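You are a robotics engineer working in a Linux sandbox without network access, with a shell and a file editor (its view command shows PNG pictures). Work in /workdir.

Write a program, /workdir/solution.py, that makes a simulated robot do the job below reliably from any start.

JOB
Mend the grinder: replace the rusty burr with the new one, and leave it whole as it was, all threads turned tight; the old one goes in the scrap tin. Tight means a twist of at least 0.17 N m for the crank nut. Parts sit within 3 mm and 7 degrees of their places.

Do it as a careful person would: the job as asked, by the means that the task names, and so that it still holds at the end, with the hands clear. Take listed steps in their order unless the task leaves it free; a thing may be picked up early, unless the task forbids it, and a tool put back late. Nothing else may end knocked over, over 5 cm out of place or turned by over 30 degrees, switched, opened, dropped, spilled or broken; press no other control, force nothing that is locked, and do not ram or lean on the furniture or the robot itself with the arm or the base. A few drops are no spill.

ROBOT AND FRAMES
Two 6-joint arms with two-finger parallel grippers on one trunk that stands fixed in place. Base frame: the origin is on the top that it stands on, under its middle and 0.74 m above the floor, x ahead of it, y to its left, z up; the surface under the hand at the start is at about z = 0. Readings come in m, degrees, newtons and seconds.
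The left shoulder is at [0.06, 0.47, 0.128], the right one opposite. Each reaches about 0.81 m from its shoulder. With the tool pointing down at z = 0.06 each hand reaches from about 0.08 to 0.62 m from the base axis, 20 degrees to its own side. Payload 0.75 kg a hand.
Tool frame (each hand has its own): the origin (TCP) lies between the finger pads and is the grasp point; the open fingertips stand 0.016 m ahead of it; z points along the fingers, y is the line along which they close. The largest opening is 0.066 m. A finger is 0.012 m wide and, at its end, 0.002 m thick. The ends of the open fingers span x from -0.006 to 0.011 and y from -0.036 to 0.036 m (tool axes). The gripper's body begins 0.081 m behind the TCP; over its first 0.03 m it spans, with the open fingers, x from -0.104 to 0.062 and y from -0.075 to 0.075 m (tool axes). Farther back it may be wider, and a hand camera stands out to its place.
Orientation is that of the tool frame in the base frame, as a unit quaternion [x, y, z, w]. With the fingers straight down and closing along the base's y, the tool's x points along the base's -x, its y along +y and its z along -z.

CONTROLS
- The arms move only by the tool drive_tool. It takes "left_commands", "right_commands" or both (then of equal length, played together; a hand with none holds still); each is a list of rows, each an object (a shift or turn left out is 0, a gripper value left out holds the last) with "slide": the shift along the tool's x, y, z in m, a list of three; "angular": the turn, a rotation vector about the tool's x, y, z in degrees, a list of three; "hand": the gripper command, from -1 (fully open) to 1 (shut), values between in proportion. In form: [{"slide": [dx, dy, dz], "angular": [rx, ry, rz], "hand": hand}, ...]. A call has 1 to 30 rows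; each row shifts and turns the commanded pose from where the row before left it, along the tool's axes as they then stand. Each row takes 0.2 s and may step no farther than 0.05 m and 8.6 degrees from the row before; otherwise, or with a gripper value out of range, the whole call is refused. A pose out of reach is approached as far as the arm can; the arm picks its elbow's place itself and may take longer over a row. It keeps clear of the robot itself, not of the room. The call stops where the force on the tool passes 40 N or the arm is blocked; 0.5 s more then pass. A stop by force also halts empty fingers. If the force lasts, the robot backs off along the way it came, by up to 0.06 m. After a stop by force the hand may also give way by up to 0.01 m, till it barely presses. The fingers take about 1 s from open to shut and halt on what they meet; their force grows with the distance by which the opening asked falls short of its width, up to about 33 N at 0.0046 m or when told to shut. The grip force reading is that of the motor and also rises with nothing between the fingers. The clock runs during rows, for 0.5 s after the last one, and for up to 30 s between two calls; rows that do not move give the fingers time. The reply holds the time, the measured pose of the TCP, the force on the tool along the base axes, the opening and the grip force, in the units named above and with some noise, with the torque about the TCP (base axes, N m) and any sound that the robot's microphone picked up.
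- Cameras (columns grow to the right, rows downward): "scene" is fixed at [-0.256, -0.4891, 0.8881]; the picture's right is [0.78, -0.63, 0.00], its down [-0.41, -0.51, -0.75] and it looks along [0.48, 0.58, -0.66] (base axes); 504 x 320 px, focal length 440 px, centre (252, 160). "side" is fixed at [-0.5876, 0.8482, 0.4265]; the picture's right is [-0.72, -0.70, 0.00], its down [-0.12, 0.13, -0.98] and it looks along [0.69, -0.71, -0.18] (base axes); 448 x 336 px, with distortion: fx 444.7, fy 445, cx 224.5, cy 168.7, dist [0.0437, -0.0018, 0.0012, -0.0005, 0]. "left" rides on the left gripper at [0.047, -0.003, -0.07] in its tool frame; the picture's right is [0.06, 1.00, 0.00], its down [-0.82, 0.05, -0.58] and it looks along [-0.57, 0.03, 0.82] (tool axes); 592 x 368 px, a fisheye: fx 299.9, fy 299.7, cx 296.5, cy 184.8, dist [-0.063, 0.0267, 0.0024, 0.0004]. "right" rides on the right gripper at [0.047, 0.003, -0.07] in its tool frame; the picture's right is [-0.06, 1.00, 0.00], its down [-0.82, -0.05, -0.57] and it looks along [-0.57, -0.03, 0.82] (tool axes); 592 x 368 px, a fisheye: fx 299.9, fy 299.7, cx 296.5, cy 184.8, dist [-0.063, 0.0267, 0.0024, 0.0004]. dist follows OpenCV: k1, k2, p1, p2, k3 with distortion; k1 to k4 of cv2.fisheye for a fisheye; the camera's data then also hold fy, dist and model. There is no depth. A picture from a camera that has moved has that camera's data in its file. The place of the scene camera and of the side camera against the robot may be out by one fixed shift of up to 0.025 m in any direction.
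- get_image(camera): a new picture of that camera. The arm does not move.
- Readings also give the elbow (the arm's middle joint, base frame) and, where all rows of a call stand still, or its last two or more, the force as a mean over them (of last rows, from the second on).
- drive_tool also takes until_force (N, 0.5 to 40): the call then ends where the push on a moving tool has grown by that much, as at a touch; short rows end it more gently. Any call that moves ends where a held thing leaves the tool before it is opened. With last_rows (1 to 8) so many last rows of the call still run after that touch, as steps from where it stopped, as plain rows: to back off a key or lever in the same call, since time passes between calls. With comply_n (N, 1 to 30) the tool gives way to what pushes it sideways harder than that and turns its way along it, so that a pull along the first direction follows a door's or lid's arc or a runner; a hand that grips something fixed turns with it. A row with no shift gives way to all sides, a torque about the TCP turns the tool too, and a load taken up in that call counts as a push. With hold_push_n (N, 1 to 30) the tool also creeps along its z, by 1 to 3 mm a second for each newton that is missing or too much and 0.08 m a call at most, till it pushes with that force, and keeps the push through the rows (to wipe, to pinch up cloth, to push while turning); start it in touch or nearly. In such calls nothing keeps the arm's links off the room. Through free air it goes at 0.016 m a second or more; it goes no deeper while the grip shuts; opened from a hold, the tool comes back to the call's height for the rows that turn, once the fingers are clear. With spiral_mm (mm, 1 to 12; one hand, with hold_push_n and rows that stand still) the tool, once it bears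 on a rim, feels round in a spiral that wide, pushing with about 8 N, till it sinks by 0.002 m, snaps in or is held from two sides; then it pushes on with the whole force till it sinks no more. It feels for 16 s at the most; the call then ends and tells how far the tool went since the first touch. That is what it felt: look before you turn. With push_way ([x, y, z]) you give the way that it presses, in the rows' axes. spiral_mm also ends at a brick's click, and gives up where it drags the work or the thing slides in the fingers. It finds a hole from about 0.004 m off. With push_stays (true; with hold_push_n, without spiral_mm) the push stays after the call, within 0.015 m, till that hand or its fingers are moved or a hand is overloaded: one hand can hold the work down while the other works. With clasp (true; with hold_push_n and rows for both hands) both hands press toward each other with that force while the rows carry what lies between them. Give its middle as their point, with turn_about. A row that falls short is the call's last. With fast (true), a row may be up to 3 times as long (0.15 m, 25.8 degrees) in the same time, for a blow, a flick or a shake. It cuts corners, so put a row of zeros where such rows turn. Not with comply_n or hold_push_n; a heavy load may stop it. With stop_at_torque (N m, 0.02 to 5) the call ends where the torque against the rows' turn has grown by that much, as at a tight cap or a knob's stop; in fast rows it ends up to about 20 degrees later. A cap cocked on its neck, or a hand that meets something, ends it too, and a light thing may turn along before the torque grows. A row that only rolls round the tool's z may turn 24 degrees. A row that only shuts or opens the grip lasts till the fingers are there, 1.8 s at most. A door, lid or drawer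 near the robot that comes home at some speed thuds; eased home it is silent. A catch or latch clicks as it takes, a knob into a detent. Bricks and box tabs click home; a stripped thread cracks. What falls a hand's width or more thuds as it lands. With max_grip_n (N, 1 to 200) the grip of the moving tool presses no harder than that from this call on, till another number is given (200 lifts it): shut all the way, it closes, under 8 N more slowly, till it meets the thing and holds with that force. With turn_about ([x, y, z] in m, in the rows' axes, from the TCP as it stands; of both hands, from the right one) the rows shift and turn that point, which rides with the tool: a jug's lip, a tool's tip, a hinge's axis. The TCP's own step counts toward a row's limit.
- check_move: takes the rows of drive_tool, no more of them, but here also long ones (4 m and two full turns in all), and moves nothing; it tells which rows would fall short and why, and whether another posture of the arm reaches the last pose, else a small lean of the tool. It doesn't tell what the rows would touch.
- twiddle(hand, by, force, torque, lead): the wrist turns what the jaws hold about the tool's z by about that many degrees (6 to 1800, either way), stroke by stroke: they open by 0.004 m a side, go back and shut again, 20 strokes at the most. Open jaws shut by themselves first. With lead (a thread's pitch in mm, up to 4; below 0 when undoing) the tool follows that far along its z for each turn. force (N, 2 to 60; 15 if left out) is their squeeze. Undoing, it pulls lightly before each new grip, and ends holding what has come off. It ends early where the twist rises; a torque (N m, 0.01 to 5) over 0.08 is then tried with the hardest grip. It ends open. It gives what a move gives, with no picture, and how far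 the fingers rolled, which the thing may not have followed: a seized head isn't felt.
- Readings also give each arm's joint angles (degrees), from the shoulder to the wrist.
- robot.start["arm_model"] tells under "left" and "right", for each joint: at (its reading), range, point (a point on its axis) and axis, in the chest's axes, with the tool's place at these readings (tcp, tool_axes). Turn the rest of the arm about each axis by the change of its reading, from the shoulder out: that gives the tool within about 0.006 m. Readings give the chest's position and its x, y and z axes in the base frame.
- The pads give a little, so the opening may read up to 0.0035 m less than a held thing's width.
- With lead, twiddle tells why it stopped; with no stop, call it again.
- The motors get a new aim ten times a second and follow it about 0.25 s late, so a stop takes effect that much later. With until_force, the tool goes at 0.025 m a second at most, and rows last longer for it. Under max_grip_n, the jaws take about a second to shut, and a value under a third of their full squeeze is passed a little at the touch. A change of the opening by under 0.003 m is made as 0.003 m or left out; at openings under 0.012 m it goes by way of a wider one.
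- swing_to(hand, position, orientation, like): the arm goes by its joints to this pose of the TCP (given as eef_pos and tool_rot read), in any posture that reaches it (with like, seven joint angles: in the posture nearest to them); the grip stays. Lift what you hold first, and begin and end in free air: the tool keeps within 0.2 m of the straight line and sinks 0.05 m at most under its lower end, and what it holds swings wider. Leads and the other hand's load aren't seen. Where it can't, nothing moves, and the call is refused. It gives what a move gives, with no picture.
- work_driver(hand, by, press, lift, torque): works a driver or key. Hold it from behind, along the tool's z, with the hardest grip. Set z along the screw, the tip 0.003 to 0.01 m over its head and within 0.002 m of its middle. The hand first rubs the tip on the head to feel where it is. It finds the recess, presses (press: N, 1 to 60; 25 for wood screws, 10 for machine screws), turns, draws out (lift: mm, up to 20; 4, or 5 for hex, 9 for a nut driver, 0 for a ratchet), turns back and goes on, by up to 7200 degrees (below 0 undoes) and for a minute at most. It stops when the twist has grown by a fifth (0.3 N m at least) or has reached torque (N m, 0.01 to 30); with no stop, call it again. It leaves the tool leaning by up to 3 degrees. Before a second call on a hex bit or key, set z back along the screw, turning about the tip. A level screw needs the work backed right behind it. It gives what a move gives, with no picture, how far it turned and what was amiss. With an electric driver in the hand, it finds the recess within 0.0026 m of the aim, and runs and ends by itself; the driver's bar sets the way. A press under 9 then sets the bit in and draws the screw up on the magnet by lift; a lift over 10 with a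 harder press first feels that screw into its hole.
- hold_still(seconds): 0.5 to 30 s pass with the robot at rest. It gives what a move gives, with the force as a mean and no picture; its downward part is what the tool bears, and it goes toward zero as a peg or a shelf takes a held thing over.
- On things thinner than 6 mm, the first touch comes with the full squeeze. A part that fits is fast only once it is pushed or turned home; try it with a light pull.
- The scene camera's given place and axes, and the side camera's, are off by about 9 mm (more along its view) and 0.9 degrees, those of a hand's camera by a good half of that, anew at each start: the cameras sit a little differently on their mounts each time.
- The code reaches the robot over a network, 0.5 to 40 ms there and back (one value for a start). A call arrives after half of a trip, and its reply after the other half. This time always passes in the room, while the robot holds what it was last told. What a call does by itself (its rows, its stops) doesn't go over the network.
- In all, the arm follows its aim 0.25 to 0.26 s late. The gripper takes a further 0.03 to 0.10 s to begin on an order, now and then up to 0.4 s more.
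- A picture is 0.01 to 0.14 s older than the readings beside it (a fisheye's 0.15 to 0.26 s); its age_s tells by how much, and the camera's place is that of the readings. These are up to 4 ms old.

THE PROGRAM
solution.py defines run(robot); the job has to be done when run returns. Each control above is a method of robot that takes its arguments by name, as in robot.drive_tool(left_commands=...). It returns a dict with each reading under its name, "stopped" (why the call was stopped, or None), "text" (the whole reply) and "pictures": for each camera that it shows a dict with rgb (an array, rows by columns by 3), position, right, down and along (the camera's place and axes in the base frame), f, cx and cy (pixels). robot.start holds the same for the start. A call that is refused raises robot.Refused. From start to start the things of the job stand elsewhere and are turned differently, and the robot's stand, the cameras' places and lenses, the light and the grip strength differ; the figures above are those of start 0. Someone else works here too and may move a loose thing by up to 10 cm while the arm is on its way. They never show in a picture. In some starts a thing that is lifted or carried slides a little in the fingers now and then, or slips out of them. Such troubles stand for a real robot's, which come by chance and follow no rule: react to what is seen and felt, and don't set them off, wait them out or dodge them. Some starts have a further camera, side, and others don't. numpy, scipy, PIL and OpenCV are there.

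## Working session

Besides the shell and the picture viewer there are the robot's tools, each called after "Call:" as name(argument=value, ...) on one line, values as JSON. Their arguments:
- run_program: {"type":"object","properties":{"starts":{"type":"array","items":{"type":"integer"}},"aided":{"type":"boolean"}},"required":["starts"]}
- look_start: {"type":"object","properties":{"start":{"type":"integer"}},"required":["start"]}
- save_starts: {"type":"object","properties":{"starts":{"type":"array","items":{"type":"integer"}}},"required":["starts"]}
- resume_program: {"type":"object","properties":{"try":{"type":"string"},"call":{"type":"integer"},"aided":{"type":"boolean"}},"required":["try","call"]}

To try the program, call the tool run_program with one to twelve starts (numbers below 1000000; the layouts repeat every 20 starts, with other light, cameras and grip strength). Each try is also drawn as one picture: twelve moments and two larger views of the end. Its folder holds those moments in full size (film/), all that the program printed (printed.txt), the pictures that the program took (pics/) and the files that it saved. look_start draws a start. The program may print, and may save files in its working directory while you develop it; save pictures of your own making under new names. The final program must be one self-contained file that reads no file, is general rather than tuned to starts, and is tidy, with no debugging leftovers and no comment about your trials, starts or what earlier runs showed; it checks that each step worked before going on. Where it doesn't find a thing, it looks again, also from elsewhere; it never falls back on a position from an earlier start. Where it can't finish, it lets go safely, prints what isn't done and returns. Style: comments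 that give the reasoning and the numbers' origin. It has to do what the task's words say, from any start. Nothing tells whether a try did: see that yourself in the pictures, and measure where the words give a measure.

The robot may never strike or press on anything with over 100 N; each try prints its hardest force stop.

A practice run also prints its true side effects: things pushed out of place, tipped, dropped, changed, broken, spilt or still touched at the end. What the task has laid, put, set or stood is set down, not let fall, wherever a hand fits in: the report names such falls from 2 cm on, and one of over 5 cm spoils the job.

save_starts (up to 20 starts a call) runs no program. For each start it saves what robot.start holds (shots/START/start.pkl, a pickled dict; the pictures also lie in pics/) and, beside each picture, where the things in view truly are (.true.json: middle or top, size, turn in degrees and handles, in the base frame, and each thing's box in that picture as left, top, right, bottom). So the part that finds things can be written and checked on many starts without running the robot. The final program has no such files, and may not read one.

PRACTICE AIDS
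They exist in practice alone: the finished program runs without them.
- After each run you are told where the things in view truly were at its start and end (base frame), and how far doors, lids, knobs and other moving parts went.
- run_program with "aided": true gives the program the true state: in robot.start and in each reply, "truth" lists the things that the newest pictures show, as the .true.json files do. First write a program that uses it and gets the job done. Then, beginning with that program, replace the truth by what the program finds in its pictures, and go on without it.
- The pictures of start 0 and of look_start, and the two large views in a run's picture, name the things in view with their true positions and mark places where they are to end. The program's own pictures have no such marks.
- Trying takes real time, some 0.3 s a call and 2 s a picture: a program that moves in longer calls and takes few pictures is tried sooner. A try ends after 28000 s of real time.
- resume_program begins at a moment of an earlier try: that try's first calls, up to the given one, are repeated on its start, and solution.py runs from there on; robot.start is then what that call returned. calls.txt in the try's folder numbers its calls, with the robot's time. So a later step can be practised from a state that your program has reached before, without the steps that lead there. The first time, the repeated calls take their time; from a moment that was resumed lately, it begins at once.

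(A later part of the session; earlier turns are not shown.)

Call:
run_program(starts=[60,61,62,63,64,65,66,67,68,69,77,78], aided=true)

```text
start 60: the program ran to its end; ended at 960 s after 630 calls; force stops 0; side effects: none; picture: runs/034_start60/film.png
truly, at the start (base frame, m): new burr middle [0.186, 0.257, 0.011], turned 46.0 degrees; grinder hopper middle [0.245, 0.1, 0.138], turned -90.0 degrees; grinder crank middle [0.245, 0.058, 0.189], turned -90.0 degrees; crank nut middle [0.245, 0.1, 0.188], turned -90.0 degrees; rusty burr middle [0.245, 0.1, 0.108], turned -90.0 degrees; scrap tin top [0.239, -0.068, 0.004], turned 89.0 degrees; grinder drawer middle [0.227, 0.1, 0.028], slid to 0.0 (shut 0.0, open 0.065); leaflet middle [0.469, 0.013, 0.133], turned -97.0 degrees
truly, at the end (base frame, m): new burr middle [0.245, 0.1, 0.108], turned 91.0 degrees; grinder hopper middle [0.245, 0.1, 0.138], turned -91.0 degrees; grinder crank middle [0.244, 0.058, 0.189], turned -92.0 degrees; crank nut middle [0.245, 0.1, 0.189], turned -37.0 degrees; rusty burr middle [0.239, -0.069, 0.015], turned -60.0 degrees; scrap tin top [0.239, -0.068, 0.004], turned 89.0 degrees
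truly, parts that move: grinder drawer slides from 0 (shut) to 65 (open) mm: 0 at the start, 0 to 0 on the way, 0 at the end
Trying again: the crank does not lie as it did.
The grinder is mended; its crank nut is turned to 0.28 N m.

start 61: the program ran to its end; ended at 850 s after 573 calls; force stops 0; side effects: none; picture: runs/034_start61/film.png
truly, at the start (base frame, m): new burr middle [0.094, 0.205, 0.011], turned 87.0 degrees; grinder hopper middle [0.245, 0.1, 0.138], turned -90.0 degrees; grinder crank middle [0.245, 0.058, 0.189], turned -90.0 degrees; crank nut middle [0.245, 0.1, 0.188], turned -90.0 degrees; rusty burr middle [0.245, 0.1, 0.108], turned -90.0 degrees; scrap tin top [0.185, -0.201, 0.004], turned -82.0 degrees; grinder drawer middle [0.227, 0.1, 0.028], slid to 0.0 (shut 0.0, open 0.065); leaflet middle [0.522, 0.113, 0.133], turned -80.0 degrees; scrap tin middle [0.185, -0.201, 0.013], turned -82.0 degrees
truly, at the end (base frame, m): new burr middle [0.244, 0.1, 0.108], turned 90.0 degrees; grinder hopper middle [0.245, 0.1, 0.138], turned -90.0 degrees; grinder crank middle [0.245, 0.058, 0.189], turned -91.0 degrees; crank nut middle [0.245, 0.1, 0.189], turned -4.0 degrees; rusty burr middle [0.186, -0.198, 0.015], turned -91.0 degrees; scrap tin top [0.185, -0.201, 0.004], turned -82.0 degrees; scrap tin middle [0.185, -0.201, 0.013], turned -82.0 degrees
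truly, parts that move: grinder drawer slides from 0 (shut) to 65 (open) mm: 0 at the start, 0 to 0 on the way, 0 at the end
The grinder is mended; its crank nut is turned to 0.26 N m.

start 62: the program ran to its end; ended at 879 s after 557 calls; force stops 0; side effects: none; picture: runs/034_start62/film.png
truly, at the start (base frame, m): new burr middle [0.257, 0.276, 0.011], turned 43.0 degrees; grinder hopper middle [0.195, 0.0, 0.138], turned -90.0 degrees; grinder crank middle [0.195, -0.042, 0.189], turned -90.0 degrees; crank nut middle [0.195, 0.0, 0.188], turned -90.0 degrees; rusty burr middle [0.195, 0.0, 0.108], turned -90.0 degrees; scrap tin top [0.273, -0.288, 0.004], turned -51.0 degrees; grinder drawer middle [0.177, 0.0, 0.028], slid to 0.0 (shut 0.0, open 0.065); scrap tin middle [0.273, -0.288, 0.013], turned -51.0 degrees; leaflet middle [0.536, -0.053, 0.133], turned -96.0 degrees
truly, at the end (base frame, m): new burr middle [0.195, 0.0, 0.108], turned 90.0 degrees; grinder hopper middle [0.195, 0.0, 0.138], turned -90.0 degrees; grinder crank middle [0.195, -0.042, 0.189], turned -91.0 degrees; crank nut middle [0.195, 0.0, 0.189], turned -19.0 degrees; rusty burr middle [0.27, -0.284, 0.015], turned -120.0 degrees; scrap tin top [0.273, -0.288, 0.004], turned -51.0 degrees; scrap tin middle [0.273, -0.288, 0.013], turned -51.0 degrees
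truly, parts that move: grinder drawer slides from 0 (shut) to 65 (open) mm: 0 at the start, 0 to 0 on the way, 0 at the end
Trying again: the hopper slipped out of the fingers.
Trying again: the new burr does not lie as it did.
The grinder is mended; its crank nut is turned to 0.31 N m.

start 63: the program ran to its end; ended at 935 s after 623 calls; force stops 0; side effects: none; picture: runs/034_start63/film.png
truly, at the start (base frame, m): new burr middle [0.124, -0.052, 0.011], turned -66.0 degrees; grinder hopper middle [0.195, 0.1, 0.138], turned -90.0 degrees; grinder crank middle [0.195, 0.058, 0.189], turned -90.0 degrees; crank nut middle [0.195, 0.1, 0.188], turned -90.0 degrees; rusty burr middle [0.195, 0.1, 0.108], turned -90.0 degrees; scrap tin top [0.121, -0.204, 0.004], turned -119.0 degrees; leaflet middle [0.402, -0.009, 0.133], turned -91.0 degrees; scrap tin middle [0.121, -0.204, 0.013], turned -119.0 degrees; grinder drawer middle [0.177, 0.1, 0.028], slid to 0.0 (shut 0.0, open 0.065)
truly, at the end (base frame, m): new burr middle [0.195, 0.1, 0.108], turned -90.0 degrees; grinder hopper middle [0.195, 0.1, 0.138], turned -87.0 degrees; grinder crank middle [0.195, 0.058, 0.189], turned -91.0 degrees; crank nut middle [0.195, 0.1, 0.189], turned -6.0 degrees; rusty burr middle [0.118, -0.205, 0.015], turned -180.0 degrees; scrap tin top [0.121, -0.204, 0.004], turned -119.0 degrees; scrap tin middle [0.121, -0.204, 0.013], turned -119.0 degrees
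truly, parts that move: grinder drawer slides from 0 (shut) to 65 (open) mm: 0 at the start, 0 to 0 on the way, 0 at the end
Trying again: the crank nut does not lie as it did.
Trying again: the crank nut does not lie as it did.
The grinder is mended; its crank nut is turned to 0.28 N m.

start 64: the program ran to its end; ended at 868 s after 578 calls; force stops 0; side effects: none; picture: runs/034_start64/film.png
truly, at the start (base frame, m): new burr middle [0.196, 0.165, 0.011], turned -137.0 degrees; grinder hopper middle [0.245, 0.0, 0.138], turned -90.0 degrees; grinder crank middle [0.245, -0.042, 0.189], turned -90.0 degrees; crank nut middle [0.245, 0.0, 0.188], turned -90.0 degrees; rusty burr middle [0.245, 0.0, 0.108], turned -90.0 degrees; scrap tin top [0.132, -0.24, 0.004], turned -128.0 degrees; grinder drawer middle [0.227, 0.0, 0.028], slid to 0.0 (shut 0.0, open 0.065); scrap tin middle [0.132, -0.24, 0.013], turned -128.0 degrees; leaflet middle [0.551, 0.066, 0.133], turned -92.0 degrees
truly, at the end (base frame, m): new burr middle [0.245, 0.0, 0.108], turned -91.0 degrees; grinder hopper middle [0.245, 0.0, 0.138], turned -92.0 degrees; grinder crank middle [0.244, -0.042, 0.189], turned -91.0 degrees; crank nut middle [0.245, 0.0, 0.189], turned -52.0 degrees; rusty burr middle [0.133, -0.241, 0.015], turned -120.0 degrees; scrap tin top [0.132, -0.24, 0.004], turned -128.0 degrees; scrap tin middle [0.132, -0.24, 0.013], turned -128.0 degrees
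truly, parts that move: grinder drawer slides from 0 (shut) to 65 (open) mm: 0 at the start, 0 to 0 on the way, 0 at the end
Trying again: the hopper does not lie as it did.
The grinder is mended; its crank nut is turned to 0.26 N m.

start 65: the program ran to its end; ended at 870 s after 574 calls; force stops 0; side effects: none; picture: runs/034_start65/film.png
truly, at the start (base frame, m): new burr middle [0.359, 0.216, 0.011], turned 31.0 degrees; grinder hopper middle [0.295, 0.05, 0.138], turned -90.0 degrees; grinder crank middle [0.295, 0.008, 0.189], turned -90.0 degrees; crank nut middle [0.295, 0.05, 0.188], turned -90.0 degrees; rusty burr middle [0.295, 0.05, 0.108], turned -90.0 degrees; scrap tin top [0.41, -0.21, 0.004], turned -73.0 degrees; grinder drawer middle [0.277, 0.05, 0.028], slid to 0.0 (shut 0.0, open 0.065); scrap tin middle [0.41, -0.21, 0.013], turned -73.0 degrees; leaflet middle [0.59, 0.185, 0.133], turned -107.0 degrees
truly, at the end (base frame, m): new burr middle [0.295, 0.049, 0.108], turned -88.0 degrees; grinder hopper middle [0.295, 0.05, 0.138], turned -90.0 degrees; grinder crank middle [0.295, 0.008, 0.189], turned -90.0 degrees; crank nut middle [0.295, 0.05, 0.189], turned -20.0 degrees; rusty burr middle [0.407, -0.206, 0.015], turned -121.0 degrees; scrap tin top [0.41, -0.21, 0.004], turned -73.0 degrees; scrap tin middle [0.41, -0.21, 0.013], turned -73.0 degrees
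truly, parts that move: grinder drawer slides from 0 (shut) to 65 (open) mm: 0 at the start, 0 to 0 on the way, 0 at the end
The grinder is mended; its crank nut is turned to 0.27 N m.

start 66: the program ran to its end; ended at 906 s after 605 calls; force stops 0; side effects: none; picture: runs/034_start66/film.png
truly, at the start (base frame, m): new burr middle [0.165, 0.362, 0.011], turned -178.0 degrees; grinder hopper middle [0.195, 0.05, 0.138], turned -90.0 degrees; grinder crank middle [0.195, 0.008, 0.189], turned -90.0 degrees; crank nut middle [0.195, 0.05, 0.188], turned -90.0 degrees; rusty burr middle [0.195, 0.05, 0.108], turned -90.0 degrees; scrap tin top [0.136, -0.172, 0.004], turned -53.0 degrees; leaflet middle [0.435, 0.114, 0.133], turned -94.0 degrees; grinder drawer middle [0.177, 0.05, 0.028], slid to 0.0 (shut 0.0, open 0.065)
truly, at the end (base frame, m): new burr middle [0.195, 0.05, 0.108], turned 91.0 degrees; grinder hopper middle [0.194, 0.05, 0.138], turned -87.0 degrees; grinder crank middle [0.195, 0.008, 0.189], turned -90.0 degrees; crank nut middle [0.195, 0.05, 0.189], turned -20.0 degrees; rusty burr middle [0.129, -0.171, 0.015], turned -90.0 degrees; scrap tin top [0.136, -0.172, 0.004], turned -53.0 degrees
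truly, parts that move: grinder drawer slides from 0 (shut) to 65 (open) mm: 0 at the start, 0 to 0 on the way, 0 at the end
The grinder is mended; its crank nut is turned to 0.28 N m.

start 67: the program ran to its end; ended at 866 s after 534 calls; force stops 0; side effects: none; picture: runs/034_start67/film.png
truly, at the start (base frame, m): new burr middle [0.385, 0.011, 0.011], turned -174.0 degrees; grinder hopper middle [0.245, -0.05, 0.138], turned -90.0 degrees; grinder crank middle [0.245, -0.092, 0.189], turned -90.0 degrees; crank nut middle [0.245, -0.05, 0.188], turned -90.0 degrees; rusty burr middle [0.245, -0.05, 0.108], turned -90.0 degrees; scrap tin top [0.388, -0.254, 0.004], turned -89.0 degrees; scrap tin middle [0.388, -0.254, 0.013], turned -89.0 degrees; grinder drawer middle [0.227, -0.05, 0.028], slid to 0.0 (shut 0.0, open 0.065)
truly, at the end (base frame, m): new burr middle [0.245, -0.05, 0.108], turned -90.0 degrees; grinder hopper middle [0.245, -0.05, 0.138], turned -90.0 degrees; grinder crank middle [0.245, -0.092, 0.189], turned -90.0 degrees; crank nut middle [0.245, -0.05, 0.189], turned -18.0 degrees; rusty burr middle [0.389, -0.253, 0.015], turned -150.0 degrees; scrap tin top [0.388, -0.254, 0.004], turned -89.0 degrees; scrap tin middle [0.388, -0.254, 0.013], turned -89.0 degrees
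truly, parts that move: grinder drawer slides from 0 (shut) to 65 (open) mm: 0 at the start, 0 to 0 on the way, 0 at the end
The grinder is mended; its crank nut is turned to 0.28 N m.

start 68: the program ran to its end; ended at 937 s after 611 calls; force stops 0; side effects: none; picture: runs/034_start68/film.png
truly, at the start (base frame, m): new burr middle [0.279, 0.257, 0.011], turned 103.0 degrees; grinder hopper middle [0.295, 0.1, 0.138], turned -90.0 degrees; grinder crank middle [0.295, 0.058, 0.189], turned -90.0 degrees; crank nut middle [0.295, 0.1, 0.188], turned -90.0 degrees; rusty burr middle [0.295, 0.1, 0.108], turned -90.0 degrees; scrap tin top [0.186, -0.209, 0.004], turned -67.0 degrees; grinder drawer middle [0.277, 0.1, 0.028], slid to 0.0 (shut 0.0, open 0.065); leaflet middle [0.516, 0.11, 0.133], turned -88.0 degrees; scrap tin middle [0.186, -0.209, 0.013], turned -67.0 degrees
truly, at the end (base frame, m): new burr middle [0.295, 0.099, 0.108], turned 90.0 degrees; grinder hopper middle [0.295, 0.1, 0.138], turned -90.0 degrees; grinder crank middle [0.295, 0.058, 0.189], turned -91.0 degrees; crank nut middle [0.295, 0.1, 0.189], turned -17.0 degrees; rusty burr middle [0.184, -0.207, 0.015], turned -60.0 degrees; scrap tin top [0.186, -0.209, 0.004], turned -67.0 degrees; scrap tin middle [0.186, -0.209, 0.013], turned -67.0 degrees
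truly, parts that move: grinder drawer slides from 0 (shut) to 65 (open) mm: 0 at the start, 0 to 0 on the way, 0 at the end
The grinder is mended; its crank nut is turned to 0.26 N m.

start 69: the program ran to its end; ended at 822 s after 532 calls; force stops 0; side effects: none; picture: runs/034_start69/film.png
truly, at the start (base frame, m): new burr middle [0.225, 0.262, 0.011], turned 99.0 degrees; grinder hopper middle [0.245, 0.0, 0.138], turned -90.0 degrees; grinder crank middle [0.245, -0.042, 0.189], turned -90.0 degrees; crank nut middle [0.245, 0.0, 0.188], turned -90.0 degrees; rusty burr middle [0.245, 0.0, 0.108], turned -90.0 degrees; scrap tin top [0.32, -0.222, 0.004], turned -79.0 degrees; scrap tin middle [0.32, -0.222, 0.013], turned -79.0 degrees
truly, at the end (base frame, m): new burr middle [0.246, 0.0, 0.108], turned 90.0 degrees; grinder hopper middle [0.245, 0.0, 0.138], turned -90.0 degrees; grinder crank middle [0.244, -0.042, 0.189], turned -91.0 degrees; crank nut middle [0.245, 0.0, 0.189], turned 5.0 degrees; rusty burr middle [0.319, -0.219, 0.015], turned -151.0 degrees; scrap tin top [0.32, -0.222, 0.004], turned -79.0 degrees; scrap tin middle [0.32, -0.222, 0.013], turned -79.0 degrees
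truly, parts that move: grinder drawer slides from 0 (shut) to 65 (open) mm: 0 at the start, 0 to 0 on the way, 0 at the end
The grinder is mended; its crank nut is turned to 0.29 N m.

start 77: the program ran to its end; ended at 918 s after 620 calls; force stops 0; side effects: none; picture: runs/034_start77/film.png
truly, at the start (base frame, m): new burr middle [0.239, 0.185, 0.011], turned -93.0 degrees; grinder hopper middle [0.295, -0.05, 0.138], turned -90.0 degrees; grinder crank middle [0.295, -0.092, 0.189], turned -90.0 degrees; crank nut middle [0.295, -0.05, 0.188], turned -90.0 degrees; rusty burr middle [0.295, -0.05, 0.108], turned -90.0 degrees; scrap tin top [0.252, -0.255, 0.004], turned -81.0 degrees; scrap tin middle [0.252, -0.255, 0.013], turned -81.0 degrees; grinder drawer middle [0.277, -0.05, 0.028], slid to 0.0 (shut 0.0, open 0.065); leaflet middle [0.589, -0.028, 0.133], turned -103.0 degrees
truly, at the end (base frame, m): new burr middle [0.295, -0.05, 0.108], turned -90.0 degrees; grinder hopper middle [0.295, -0.049, 0.138], turned -90.0 degrees; grinder crank middle [0.295, -0.092, 0.189], turned -90.0 degrees; crank nut middle [0.295, -0.05, 0.189], turned -32.0 degrees; rusty burr middle [0.255, -0.255, 0.015], turned -121.0 degrees; scrap tin top [0.252, -0.255, 0.004], turned -81.0 degrees; scrap tin middle [0.252, -0.255, 0.013], turned -81.0 degrees
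truly, parts that move: grinder drawer slides from 0 (shut) to 65 (open) mm: 0 at the start, 0 to 0 on the way, 0 at the end
Trying again: the hopper does not lie as it did.
Trying again: the crank does not go on.
The grinder is mended; its crank nut is turned to 0.29 N m.

start 78: the program ran to its end; ended at 1079 s after 696 calls; force stops 0; side effects: none; picture: runs/034_start78/film.png
truly, at the start (base frame, m): new burr middle [0.099, 0.261, 0.011], turned -103.0 degrees; grinder hopper middle [0.295, 0.15, 0.138], turned -90.0 degrees; grinder crank middle [0.295, 0.108, 0.189], turned -90.0 degrees; crank nut middle [0.295, 0.15, 0.188], turned -90.0 degrees; rusty burr middle [0.295, 0.15, 0.108], turned -90.0 degrees; scrap tin top [0.347, -0.196, 0.004], turned -122.0 degrees; grinder drawer middle [0.277, 0.15, 0.028], slid to 0.0 (shut 0.0, open 0.065); leaflet middle [0.509, 0.141, 0.133], turned -102.0 degrees; scrap tin middle [0.347, -0.196, 0.013], turned -122.0 degrees
truly, at the end (base frame, m): new burr middle [0.099, 0.261, 0.011], turned -103.0 degrees; grinder hopper middle [0.232, -0.061, 0.031], turned -72.0 degrees; grinder crank middle [0.131, 0.079, 0.02], turned -80.0 degrees; crank nut middle [0.294, 0.322, 0.007], turned 39.0 degrees; rusty burr middle [0.353, 0.422, 0.011], turned -85.0 degrees; scrap tin top [0.347, -0.196, 0.004], turned -122.0 degrees; scrap tin middle [0.347, -0.196, 0.013], turned -122.0 degrees; grinder drawer middle [0.277, 0.15, 0.028], slid to 0.0 (shut 0.0, open 0.065)
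truly, parts that move: grinder drawer slides from 0 (shut) to 65 (open) mm: 0 at the start, 0 to 0 on the way, 0 at the end
Trying again: the rusty burr slipped out of the fingers.
Stopped: the rusty burr could not be brought to the tin. Not done: put the rusty burr in the tin; seat the new burr; put the hopper back; put the crank back; screw the crank nut tight; see that all is in its place.
```

```bash
cd /workdir && sed -n '/===== put the rusty/,$p' runs/034_start78/out.txt | grep -v "creep\|blob\|known" | cut -c1-190 | head -130
```

```text
[190 p28 312s] ===== put the rusty burr in the tin
[190 p28 312s] checkpoint 4 call 190
[194 p29 323s]   note scrap tin at [ 345.2 -196.6   18.2] yaw 57.9 tilt 0.0 | truth@194 [ 347. -196.   13.] yaw -32.0 tilt 0
[194 p29 323s] plan rusty burr tin left 3.24 turn -90 lean 12 table 0
[198 p30 333s] parking rusty burr [0.33 0.42 0.01] -10 4.1 4.1
[202 p31 341s]   calibrate left [ 0.13  1.07  0.51  0.17 -0.06  0.  ] 0.93 227
[205 p32 345s]   calibrate left [-0.42 -0.65 -0.51  0.07  0.01 -0.13] 0.91 202
[210 p32 349s]   at grip [-0.03  0.04 -0.5  -0.21  0.03  0.11]
[212 p32 353s]   stopped: stopped in row 12 (left hand): the held thing left the tool; the commanded pose is now the measured one
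[214 p32 356s] SETBACK the rusty burr slipped out of the fingers
[220 p33 361s]   calibrate left [ 0.32  0.54  0.6   0.13 -0.02  0.01] 0.92 224
[220 p33 361s]   mounted rusty burr [-0.89 -0.24 -0.8  -1.49  0.27 -0.08] 0.74 at [293.  150.3 107.2] yaw -0.4 tilt 1.5 | truth@220 [294. 150. 108.] yaw -1.0 tilt 0
[225 p34 374s]   note scrap tin at [ 345.3 -196.2   18.3] yaw 57.8 tilt 0.0 | truth@225 [ 347. -196.   13.] yaw -32.0 tilt 0
[225 p34 374s] plan rusty burr tin left 3.7 turn -75 lean 12 table 0
[229 p35 384s] parking rusty burr [0.35 0.42 0.01] -10 4.12 4.12
[233 p36 389s]   calibrate left [-0.37 -0.09 -0.2   0.09  0.28  0.01] 0.91 212
[236 p37 393s]   calibrate left [ 0.04 -0.28 -0.16 -0.07  0.24  0.1 ] 0.82 187
[240 p37 397s]   at grip [-0.65  0.15 -1.22  0.03  0.13 -0.07]
[245 p38 405s]   weigh rusty burr [-0.57  0.11 -1.27 -0.58  1.44  0.39] 0.76 240
[249 p39 414s]   weigh rusty burr [-0.16  0.09  0.32 -0.87  0.6  -3.48] 0.76 233
[261 p39 424s]   down [ 0.02 -0.29 -1.45 -0.42 -0.26 -0.38] [-3.7  0.1 12. ]
[267 p40 431s]   note rusty burr at [348.7 419.5   9.9] yaw 64.8 tilt 0.0 | truth@267 [353. 421.  11.] yaw 65.0 tilt 0
[271 p41 439s]   note scrap tin at [ 345.2 -196.4   18.6] yaw 57.8 tilt 0.0 | truth@271 [ 347. -196.   13.] yaw -32.0 tilt 0
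[271 p41 439s] plan rusty burr tin left 3.4 turn -75 lean 0 table 0
[275 p42 461s] parking rusty burr [0.29 0.46 0.01] -62 3.83 3.98
[279 p43 465s]   note rusty burr at [348.4 419.4   9.6] yaw 64.5 tilt 0.0 | truth@279 [353. 421.  11.] yaw 65.0 tilt 0
[282 p44 468s]   note rusty burr at [349.  419.5   9.6] yaw 64.6 tilt 0.0 | truth@282 [353. 421.  11.] yaw 65.0 tilt 0
[289 p44 475s]   at grip [ 0.22  0.43  0.27  0.28 -0.03  0.16]
[295 p45 481s]   weigh rusty burr [-0.31  0.    0.02 -0.21  0.27 -0.25] 0.79 232
[298 p46 486s]   weigh rusty burr [ 0.02  0.02  0.07 -0.09 -0.03 -0.12] 0.77 226
[309 p46 495s]   down [-0.35 -1.11 -2.62  0.05  0.26 -0.37] [-2.9 -1.7 12.9]
[315 p47 503s]   note rusty burr at [288.6 458.8   9.7] yaw 12.6 tilt 0.0 | truth@315 [293. 461.  11.] yaw 13.0 tilt 0
[319 p48 512s]   note scrap tin at [ 344.9 -196.2   18.2] yaw 57.8 tilt 0.0 | truth@319 [ 347. -196.   13.] yaw -32.0 tilt 0
[319 p48 512s] plan rusty burr tin left 3.4 turn -15 lean 0 table 0
[323 p49 531s] parking rusty burr [0.35 0.42 0.01] -10 3.83 3.83
[327 p50 535s]   note rusty burr at [288.1 458.9   9.6] yaw 12.7 tilt 0.0 | truth@327 [293. 461.  11.] yaw 13.0 tilt 0
[330 p51 538s]   note rusty burr at [288.8 459.1   9.8] yaw 12.7 tilt 0.0 | truth@330 [293. 461.  11.] yaw 13.0 tilt 0
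[334 p51 543s]   at grip [-0.86  0.16 -0.68 -0.11  0.16 -0.13]
[338 p52 547s]   weigh rusty burr [-0.48 -0.09  0.87 -0.26  0.45  1.11] 0.77 215
[341 p53 551s]   weigh rusty burr [-0.01  0.01 -0.01  0.05  0.07  0.07] 0.78 219
[351 p53 560s]   down [ 0.78  0.84 -1.52  0.02 -0.44  0.28] [-3.6  1.  14.7]
[357 p54 566s]   note rusty burr at [349.2 421.5   9.9] yaw 6.2 tilt 0.0 | truth@357 [353. 423.  11.] yaw 7.0 tilt 0
[361 p55 574s]   note scrap tin at [ 345.1 -196.3   18.3] yaw 57.8 tilt 0.0 | truth@361 [ 347. -196.   13.] yaw -32.0 tilt 0
[361 p55 574s] plan rusty burr tin left 3.4 turn -15 lean 0 table 0
[365 p56 594s] parking rusty burr [0.29 0.46 0.01] -2 3.83 3.93
[369 p57 598s]   note rusty burr at [349.2 421.1   9.7] yaw 6.4 tilt 0.0 | truth@369 [353. 423.  11.] yaw 7.0 tilt 0
[372 p58 602s]   note rusty burr at [349.5 421.5   9.8] yaw 6.2 tilt 0.0 | truth@372 [353. 423.  11.] yaw 7.0 tilt 0
[375 p58 605s]   at grip [ 0.44  0.51  0.97  0.14  0.18 -0.19]
[379 p59 610s]   weigh rusty burr [-0.42 -0.04  0.09 -0.1   0.1  -0.47] 0.82 236
[382 p60 614s]   weigh rusty burr [-0.02 -0.01  0.03 -0.12  0.09 -0.12] 0.81 233
[394 p60 624s]   down [ 1.02  0.05 -2.47  0.36 -0.14  0.02] [-4.4  0.1 19.3]
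[400 p61 630s]   note rusty burr at [290.2 460.3   9.7] yaw 11.9 tilt 0.0 | truth@400 [295. 462.  11.] yaw 12.0 tilt 0
[404 p62 638s]   note scrap tin at [ 345.  -196.4   18.3] yaw 57.8 tilt 0.0 | truth@404 [ 347. -196.   13.] yaw -32.0 tilt 0
[404 p62 638s] plan rusty burr tin left 3.4 turn -15 lean 0 table 0
[408 p63 659s] parking rusty burr [0.35 0.42 0.01] -10 3.83 3.83
[412 p64 663s]   note rusty burr at [289.6 460.    9.7] yaw 12.0 tilt 0.0 | truth@412 [295. 462.  11.] yaw 12.0 tilt 0
[415 p65 667s]   note rusty burr at [290.2 460.5   9.9] yaw 11.6 tilt 0.0 | truth@415 [295. 462.  11.] yaw 12.0 tilt 0
[418 p65 670s]   at grip [ 0.66 -0.13  0.61  0.2   0.1  -0.03]
[422 p66 675s]   weigh rusty burr [-1.36 -0.1   0.91 -0.6   2.26  0.94] 0.83 236
[425 p67 679s]   weigh rusty burr [-0.    0.    0.06  0.01 -0.1  -0.2 ] 0.81 228
[436 p67 689s]   down [ 0.17 -0.19 -1.52 -0.26 -0.55  0.04] [-3.4  0.6 13.5]
[442 p68 695s]   note rusty burr at [348.8 420.2   9.8] yaw 4.9 tilt 0.0 | truth@442 [352. 422.  11.] yaw 5.0 tilt 0
[446 p69 704s]   note scrap tin at [ 345.2 -196.3   18.3] yaw 57.8 tilt 0.0 | truth@446 [ 347. -196.   13.] yaw -32.0 tilt 0
[446 p69 704s] plan rusty burr tin left 3.4 turn -15 lean 0 table 0
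[450 p70 724s] parking rusty burr [0.29 0.46 0.01] -2 3.83 3.93
[454 p71 728s]   note rusty burr at [348.  419.9   9.7] yaw 5.2 tilt 0.0 | truth@454 [352. 422.  11.] yaw 5.0 tilt 0
[457 p72 731s]   note rusty burr at [348.8 420.2   9.8] yaw 5.0 tilt 0.0 | truth@457 [352. 422.  11.] yaw 5.0 tilt 0
[461 p72 735s]   at grip [ 0.04 -0.66 -0.77  0.21 -0.29 -0.11]
[465 p73 740s]   weigh rusty burr [-0.01 -0.    0.16 -0.17  0.49 -0.76] 0.79 232
[468 p74 744s]   weigh rusty burr [-0.01  0.01  0.1  -0.1  -0.06 -0.1 ] 0.77 224
[479 p74 754s]   down [-0.08  0.54 -2.26  0.09 -0.14  0.7 ] [-3.9 -1.3 12.4]
[485 p75 760s]   note rusty burr at [288.8 460.8   9.8] yaw 12.4 tilt 0.0 | truth@485 [293. 463.  11.] yaw 13.0 tilt 0
[489 p76 768s]   note scrap tin at [ 345.1 -196.3   18.3] yaw 57.8 tilt 0.0 | truth@489 [ 347. -196.   13.] yaw -32.0 tilt 0
[489 p76 768s] plan rusty burr tin left 3.4 turn -15 lean 0 table 0
[493 p77 788s] parking rusty burr [0.35 0.42 0.01] -10 3.83 3.83
[497 p78 792s]   note rusty burr at [288.4 460.5   9.7] yaw 12.7 tilt 0.0 | truth@497 [293. 463.  11.] yaw 13.0 tilt 0
[500 p79 795s]   note rusty burr at [289.  460.8   9.8] yaw 12.3 tilt 0.0 | truth@500 [293. 463.  11.] yaw 13.0 tilt 0
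[504 p79 800s]   at grip [-0.27 -0.93 -0.38 -0.45  0.25  0.27]
[508 p80 804s]   weigh rusty burr [-0.9  -0.16  0.97 -0.32  0.28  0.35] 0.77 221
[511 p81 808s]   weigh rusty burr [-0.01  0.02  0.03  0.08  0.01 -0.13] 0.76 221
[520 p81 816s]   down [ 1.53 -0.21 -1.54  0.13 -0.29  0.12] [-3.1  1.9 11.4]
[526 p82 822s]   note rusty burr at [350.  420.3   9.9] yaw 4.7 tilt 0.0 | truth@526 [354. 422.  11.] yaw 5.0 tilt 0
[530 p83 831s]   note scrap tin at [ 345.1 -196.    18.5] yaw 57.8 tilt 0.0 | truth@530 [ 347. -196.   13.] yaw -32.0 tilt 0
[530 p83 831s] plan rusty burr tin left 3.4 turn -15 lean 0 table 0
[534 p84 850s] parking rusty burr [0.29 0.46 0.01] -2 3.83 3.93
[538 p85 854s]   note rusty burr at [349.7 420.2   9.5] yaw 4.4 tilt 0.0 | truth@538 [354. 422.  11.] yaw 5.0 tilt 0
[541 p86 857s]   note rusty burr at [350.4 420.2   9.8] yaw 4.5 tilt 0.0 | truth@541 [354. 422.  11.] yaw 5.0 tilt 0
[546 p86 862s]   at grip [ 0.48  0.52 -0.75 -0.05  0.04 -0.25]
[550 p87 866s]   weigh rusty burr [-0.17 -0.04 -0.14 -0.23  0.54 -0.86] 0.77 229
[553 p88 870s]   weigh rusty burr [-0.01 -0.02 -0.01 -0.08  0.03 -0.06] 0.78 233
[564 p88 879s]   down [ 0.78 -0.82 -2.22  0.05 -0.16  0.07] [-2.5 -1.  14.2]
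[570 p89 885s]   note rusty burr at [290.1 459.6   9.8] yaw 11.9 tilt 0.0 | truth@570 [294. 462.  11.] yaw 12.0 tilt 0
[574 p90 894s]   note scrap tin at [ 345.  -196.1   18.4] yaw 57.8 tilt 0.0 | truth@574 [ 347. -196.   13.] yaw -32.0 tilt 0
[574 p90 894s] plan rusty burr tin left 3.4 turn -15 lean 0 table 0
[578 p91 914s] parking rusty burr [0.35 0.42 0.01] -10 3.83 3.83
[582 p92 919s]   note rusty burr at [289.5 459.5   9.7] yaw 11.8 tilt 0.0 | truth@582 [294. 462.  11.] yaw 12.0 tilt 0
[585 p93 922s]   note rusty burr at [290.3 459.3   9.8] yaw 12.0 tilt 0.0 | truth@585 [294. 462.  11.] yaw 12.0 tilt 0
[588 p93 925s]   at grip [-0.7   0.27  0.27 -0.04 -0.09  0.39]
[592 p94 930s]   weigh rusty burr [-0.8  -0.06  0.95 -0.22  0.66 -0.39] 0.78 219
[595 p95 934s]   weigh rusty burr [ 0.03 -0.02  0.09 -0.05 -0.18  1.55] 0.78 221
[607 p95 944s]   down [ 0.93 -0.44 -1.59 -0.45 -0.36  0.1 ] [-5.2 -1.2 13.6]
[613 p96 950s]   note rusty burr at [348.7 420.1   9.8] yaw 6.1 tilt 0.0 | truth@613 [353. 422.  11.] yaw 6.0 tilt 0
[617 p97 958s]   note scrap tin at [ 345.1 -196.2   18.3] yaw 57.8 tilt 0.0 | truth@617 [ 347. -196.   13.] yaw -32.0 tilt 0
[617 p97 958s] plan rusty burr tin left 3.4 turn -15 lean 0 table 0
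[621 p98 978s] parking rusty burr [0.29 0.46 0.01] -2 3.83 3.93
[625 p99 982s]   note rusty burr at [348.4 419.7   9.5] yaw 5.9 tilt 0.0 | truth@625 [353. 422.  11.] yaw 6.0 tilt 0
[628 p100 986s]   note rusty burr at [349.  419.9   9.7] yaw 5.9 tilt 0.0 | truth@628 [353. 422.  11.] yaw 6.0 tilt 0
[633 p100 991s]   at grip [ 0.33  0.14  0.17  0.13 -0.1  -0.11]
[637 p101 995s]   weigh rusty burr [-0.9  -0.25  0.15 -0.96  2.14 -0.05] 0.8 232
[640 p102 1000s]   weigh rusty burr [ 0.44  0.2   0.03  0.7  -1.82  0.67] 0.79 231
[652 p102 1010s]   down [ 1.66 -0.08 -2.54  0.09 -0.44  0.13] [-5.4 -0.7 19.3]
[658 p103 1016s]   note rusty burr at [290.6 460.    9.9] yaw 13.0 tilt 0.0 | truth@658 [295. 462.  11.] yaw 13.0 tilt 0
[662 p104 1025s]   note scrap tin at [ 345.  -196.1   18.6] yaw 57.8 tilt 0.0 | truth@662 [ 347. -196.   13.] yaw -32.0 tilt 0
[662 p104 1025s] plan rusty burr tin left 3.4 turn -15 lean 0 table 0
[666 p105 1044s] parking rusty burr [0.35 0.42 0.01] -10 3.83 3.83
[670 p106 1048s]   note rusty burr at [290.1 459.8   9.6] yaw 13.1 tilt 0.0 | truth@670 [295. 462.  11.] yaw 13.0 tilt 0
[673 p107 1051s]   note rusty burr at [290.9 460.1   9.7] yaw 13.1 tilt 0.0 | truth@673 [295. 462.  11.] yaw 13.0 tilt 0
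[676 p107 1054s]   at grip [-0.09 -0.27 -0.58 -0.03  0.12  0.11]
[680 p108 1059s]   weigh rusty burr [-0.8  -0.1   0.9  -0.33  0.47 -0.2 ] 0.76 219
[683 p109 1063s]   weigh rusty burr [-0.    0.    0.02  0.02  0.04 -0.15] 0.76 216
[692 p109 1072s]   down [ 0.17 -0.31 -1.56  0.06 -0.39 -0.07] [-4.6  2.1 14. ]
[695 p109 1075s] STOPPED the rusty burr could not be brought to the tin
[696 p109 1079s] END 6 1078.6
```

View /workdir/runs/034_start78/film.png

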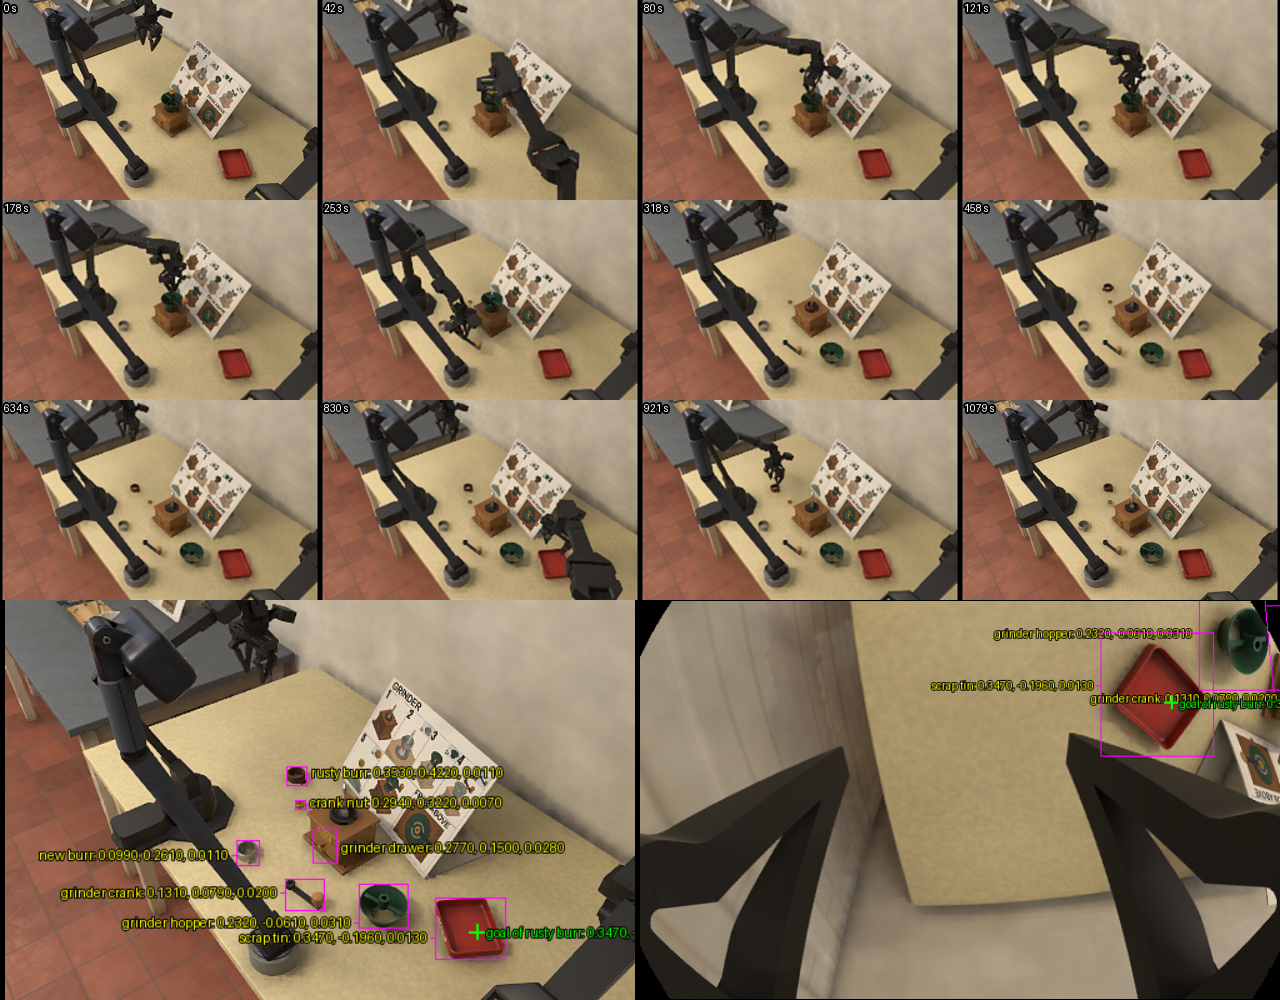

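```bash
cd /workdir && cat dev/lj.py; cat dev/t1.py | head -40; for r in runs/0[23]*_start{18,38,58}; do grep "plan rusty" $r/out.txt | cut -c1-100; done; grep -h "parking" runs/034*/out.txt | awk '{print $5,$6,$(NF-1)}' | sort | uniq -c | sort -k4 -n | tail -5; grep -B1 "parking" runs/034_start6[0-2]/out.txt | cut -c1-120
```

```text
import sys; sys.path.insert(0,'/workdir/dev')
from load import *
import load
def loadjob(run,k):
    class U(pickle.Unpickler):
        def persistent_load(p,i): return None if i=='robot' else getattr(load,i[6:])
    n,old=U(open(f'/workdir/runs/{run}/ck{k}.pkl','rb')).load()
    for a,b in zip(old.everything,[body(),tin(),nut(),crank(),hopper(),burr("rusty burr", "rust", "rust"), burr("new burr", "steel", "mirror")]):
        T,seen=a.T,a.seen; a.__dict__.update(b.__dict__); a.T,a.seen=T,seen
    return old
def views(run):
    P=pictures(run); cams={}
    for f in stream(f'/workdir/runs/{run}/fits.pkl'): cams[f['pic']]=f['cam']
    out={}
    for i in cams:
        if i: v=View(P[i][0]); v.T=cams[i]; out[i]=v
    return out
def topmap(v,z,x=(-0.15,0.3),y=(0.25,0.7),cell=0.0006):
    X,Y=np.meshgrid(np.arange(x[1],x[0],-cell),np.arange(y[1],y[0],-cell),indexing='ij')
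    px=v.project(apply(inv(v.T),np.dstack([X,Y,0*X+z])))
    im=cv2.remap(np.clip(v.rgb[:,:,::-1]*1.6,0,255).astype(np.uint8),px[...,0].astype(np.float32),px[...,1].astype(np.float32),cv2.INTER_LINEAR)
    return im,(lambda p:(int((y[1]-p[1])/cell),int((x[1]-p[0])/cell)))
from load import *
def calib(v,w,T0):
    e=finger_outline(v,w,T0); e=Outline(*[a[::3] for a in e])
    g=np.arange(-20,21,2.)*MM; S=np.stack(np.meshgrid(g,g,g),-1).reshape(-1,3)
    L=cv2.GaussianBlur(v.like['black'],(0,0),3); at=v.project(e.points[:,None]+S); out=5*e.normals[:,None]
    sc=(sample(L,at-out)-sample(L,at+out)).mean(0)
    return fit(v,lambda T:finger_outline(v,w,T),pose(S[sc.argmax()])@T0,[.005]*3+[.4*DEG]*3,pivot=(0,0,.01))
ims=[];A=[]
for s in range(20):
    d=pickle.load(open(f'../shots/{s}/start.pkl','rb'))
    for cam in ('left','right'):
        v=View(d['pictures'][cam]); T0=inv(v.T)@read_pose(d,cam); w=d[cam+'_gripper_width']
        f=calib(v,w,T0); g=gap(np.eye(4),inv(T0)@f.T); A.append(np.r_[g[:3]*1000,g[3:]/DEG,f.share])
        if s in (0,4): 
            m=marks(v,finger_outline(v,w,f.T)); hide_fingers(v,w,f.T); v.rgb[...,0]+=v.hidden*40; ims.append(draw(v,m,1))
A=np.array(A);print(A.mean(0),A.std(0),A[:,6].min()); print(A[[0,9]])
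st,S=shots('../runs/004_start0'); T=None
for v,r,cam,_ in S[:5]:
    T0=inv(v.T)@read_pose(r,cam); w=r[cam+'_gripper_width']; f=calib(v,w,T0); print(gap(np.eye(4),inv(T0)@f.T)*[1000,1000,1000,57,57,57],f.share)
    if w<.03: m=marks(v,finger_outline(v,w,f.T)); hide_fingers(v,w,f.T); v.rgb[...,0]+=v.hidden*40; ims.append(draw(v,m,1))
grid(ims,3,'../v/a.png')
[170 p29 324s] plan rusty burr tin left 3.24 turn -90 lean 12 table 0
[204 p36 388s] plan rusty burr tin right 0.65 turn 60 lean 15 tin 0
[167 p29 310s] plan rusty burr tin left 3.24 turn -90 lean 12 table 0
[203 p36 375s] plan rusty burr tin right 0.36 turn 60 lean 0 tin 0
[199 p29 324s] plan rusty burr tin left 3.24 turn -90 lean 12 table 0
[242 p36 394s] plan rusty burr tin right 0.75 turn 75 lean 0 tin 0
[198 p29 332s] plan rusty burr tin left 3.24 turn -90 lean 12 table 0
[238 p36 405s] plan rusty burr tin right 0.26 turn 75 lean 0 tin 0
      1 rusty burr 3.55
     10 rusty burr 3.83
      1 rusty burr 4.1
      1 rusty burr 4.12
      1 crank nut 7.98
runs/034_start60/out.txt-[33 p10 53s] plan crank nut table left 3.0 turn -60 lean 0 table 0
runs/034_start60/out.txt:[38 p11 81s] parking crank nut [0.07 0.18 0.01] -118 0.59 0.59
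--
runs/034_start60/out.txt-[116 p16 237s] plan crank table left 3.23 turn -90 lean 12 table 0
runs/034_start60/out.txt:[120 p17 246s] parking crank [0.33 0.34 0.02] -26 0.98 0.98
--
runs/034_start60/out.txt-[155 p22 289s] plan hopper table left 3.23 turn -90 lean 12 table 0
runs/034_start60/out.txt:[158 p23 294s] parking hopper [0.51 0.36 0.03] -14 1.33 1.33
--
runs/034_start60/out.txt-[391 p49 595s] plan crank seat left 6.14 turn -30 lean 45 table 0
runs/034_start60/out.txt:[394 p50 616s] parking crank [0.29 0.34 0.02] 31 2.15 2.15
--
runs/034_start61/out.txt-[33 p10 53s] plan crank nut table left 3.0 turn -60 lean 0 table 0
runs/034_start61/out.txt:[37 p11 76s] parking crank nut [0.25 0.28 0.01] -15 0.56 0.56
--
runs/034_start61/out.txt-[116 p16 230s] plan crank table left 3.23 turn -90 lean 12 table 0
runs/034_start61/out.txt:[119 p17 235s] parking crank [0.29 0.38 0.02] -21 1.12 1.12
--
runs/034_start61/out.txt-[157 p22 279s] plan hopper table left 3.23 turn -90 lean 12 table 0
runs/034_start61/out.txt:[160 p23 284s] parking hopper [0.41 0.48 0.03] 2 1.44 1.47
--
runs/034_start62/out.txt-[33 p10 59s] plan crank nut table right 3.19 turn 75 lean 0 table 0
runs/034_start62/out.txt:[37 p11 81s] parking crank nut [ 0.33 -0.14  0.01] 51 0.78 0.78
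--
runs/034_start62/out.txt-[123 p16 245s] plan crank table right 3.22 turn 90 lean 12 table 0
runs/034_start62/out.txt:[126 p17 252s] parking crank [ 0.13 -0.2   0.02] 45 0.89 0.89
--
runs/034_start62/out.txt-[162 p22 292s] plan hopper table right 3.28 turn 90 lean 12 table 0
runs/034_start62/out.txt:[165 p23 298s] parking hopper [ 0.35 -0.02  0.03] 57 1.36 1.36
--
runs/034_start62/out.txt-[185 p26 323s] plan hopper table left 3.27 turn -90 lean 12 table 0
runs/034_start62/out.txt:[190 p27 337s] parking hopper [0.07 0.18 0.03] -88 0.95 0.95
```

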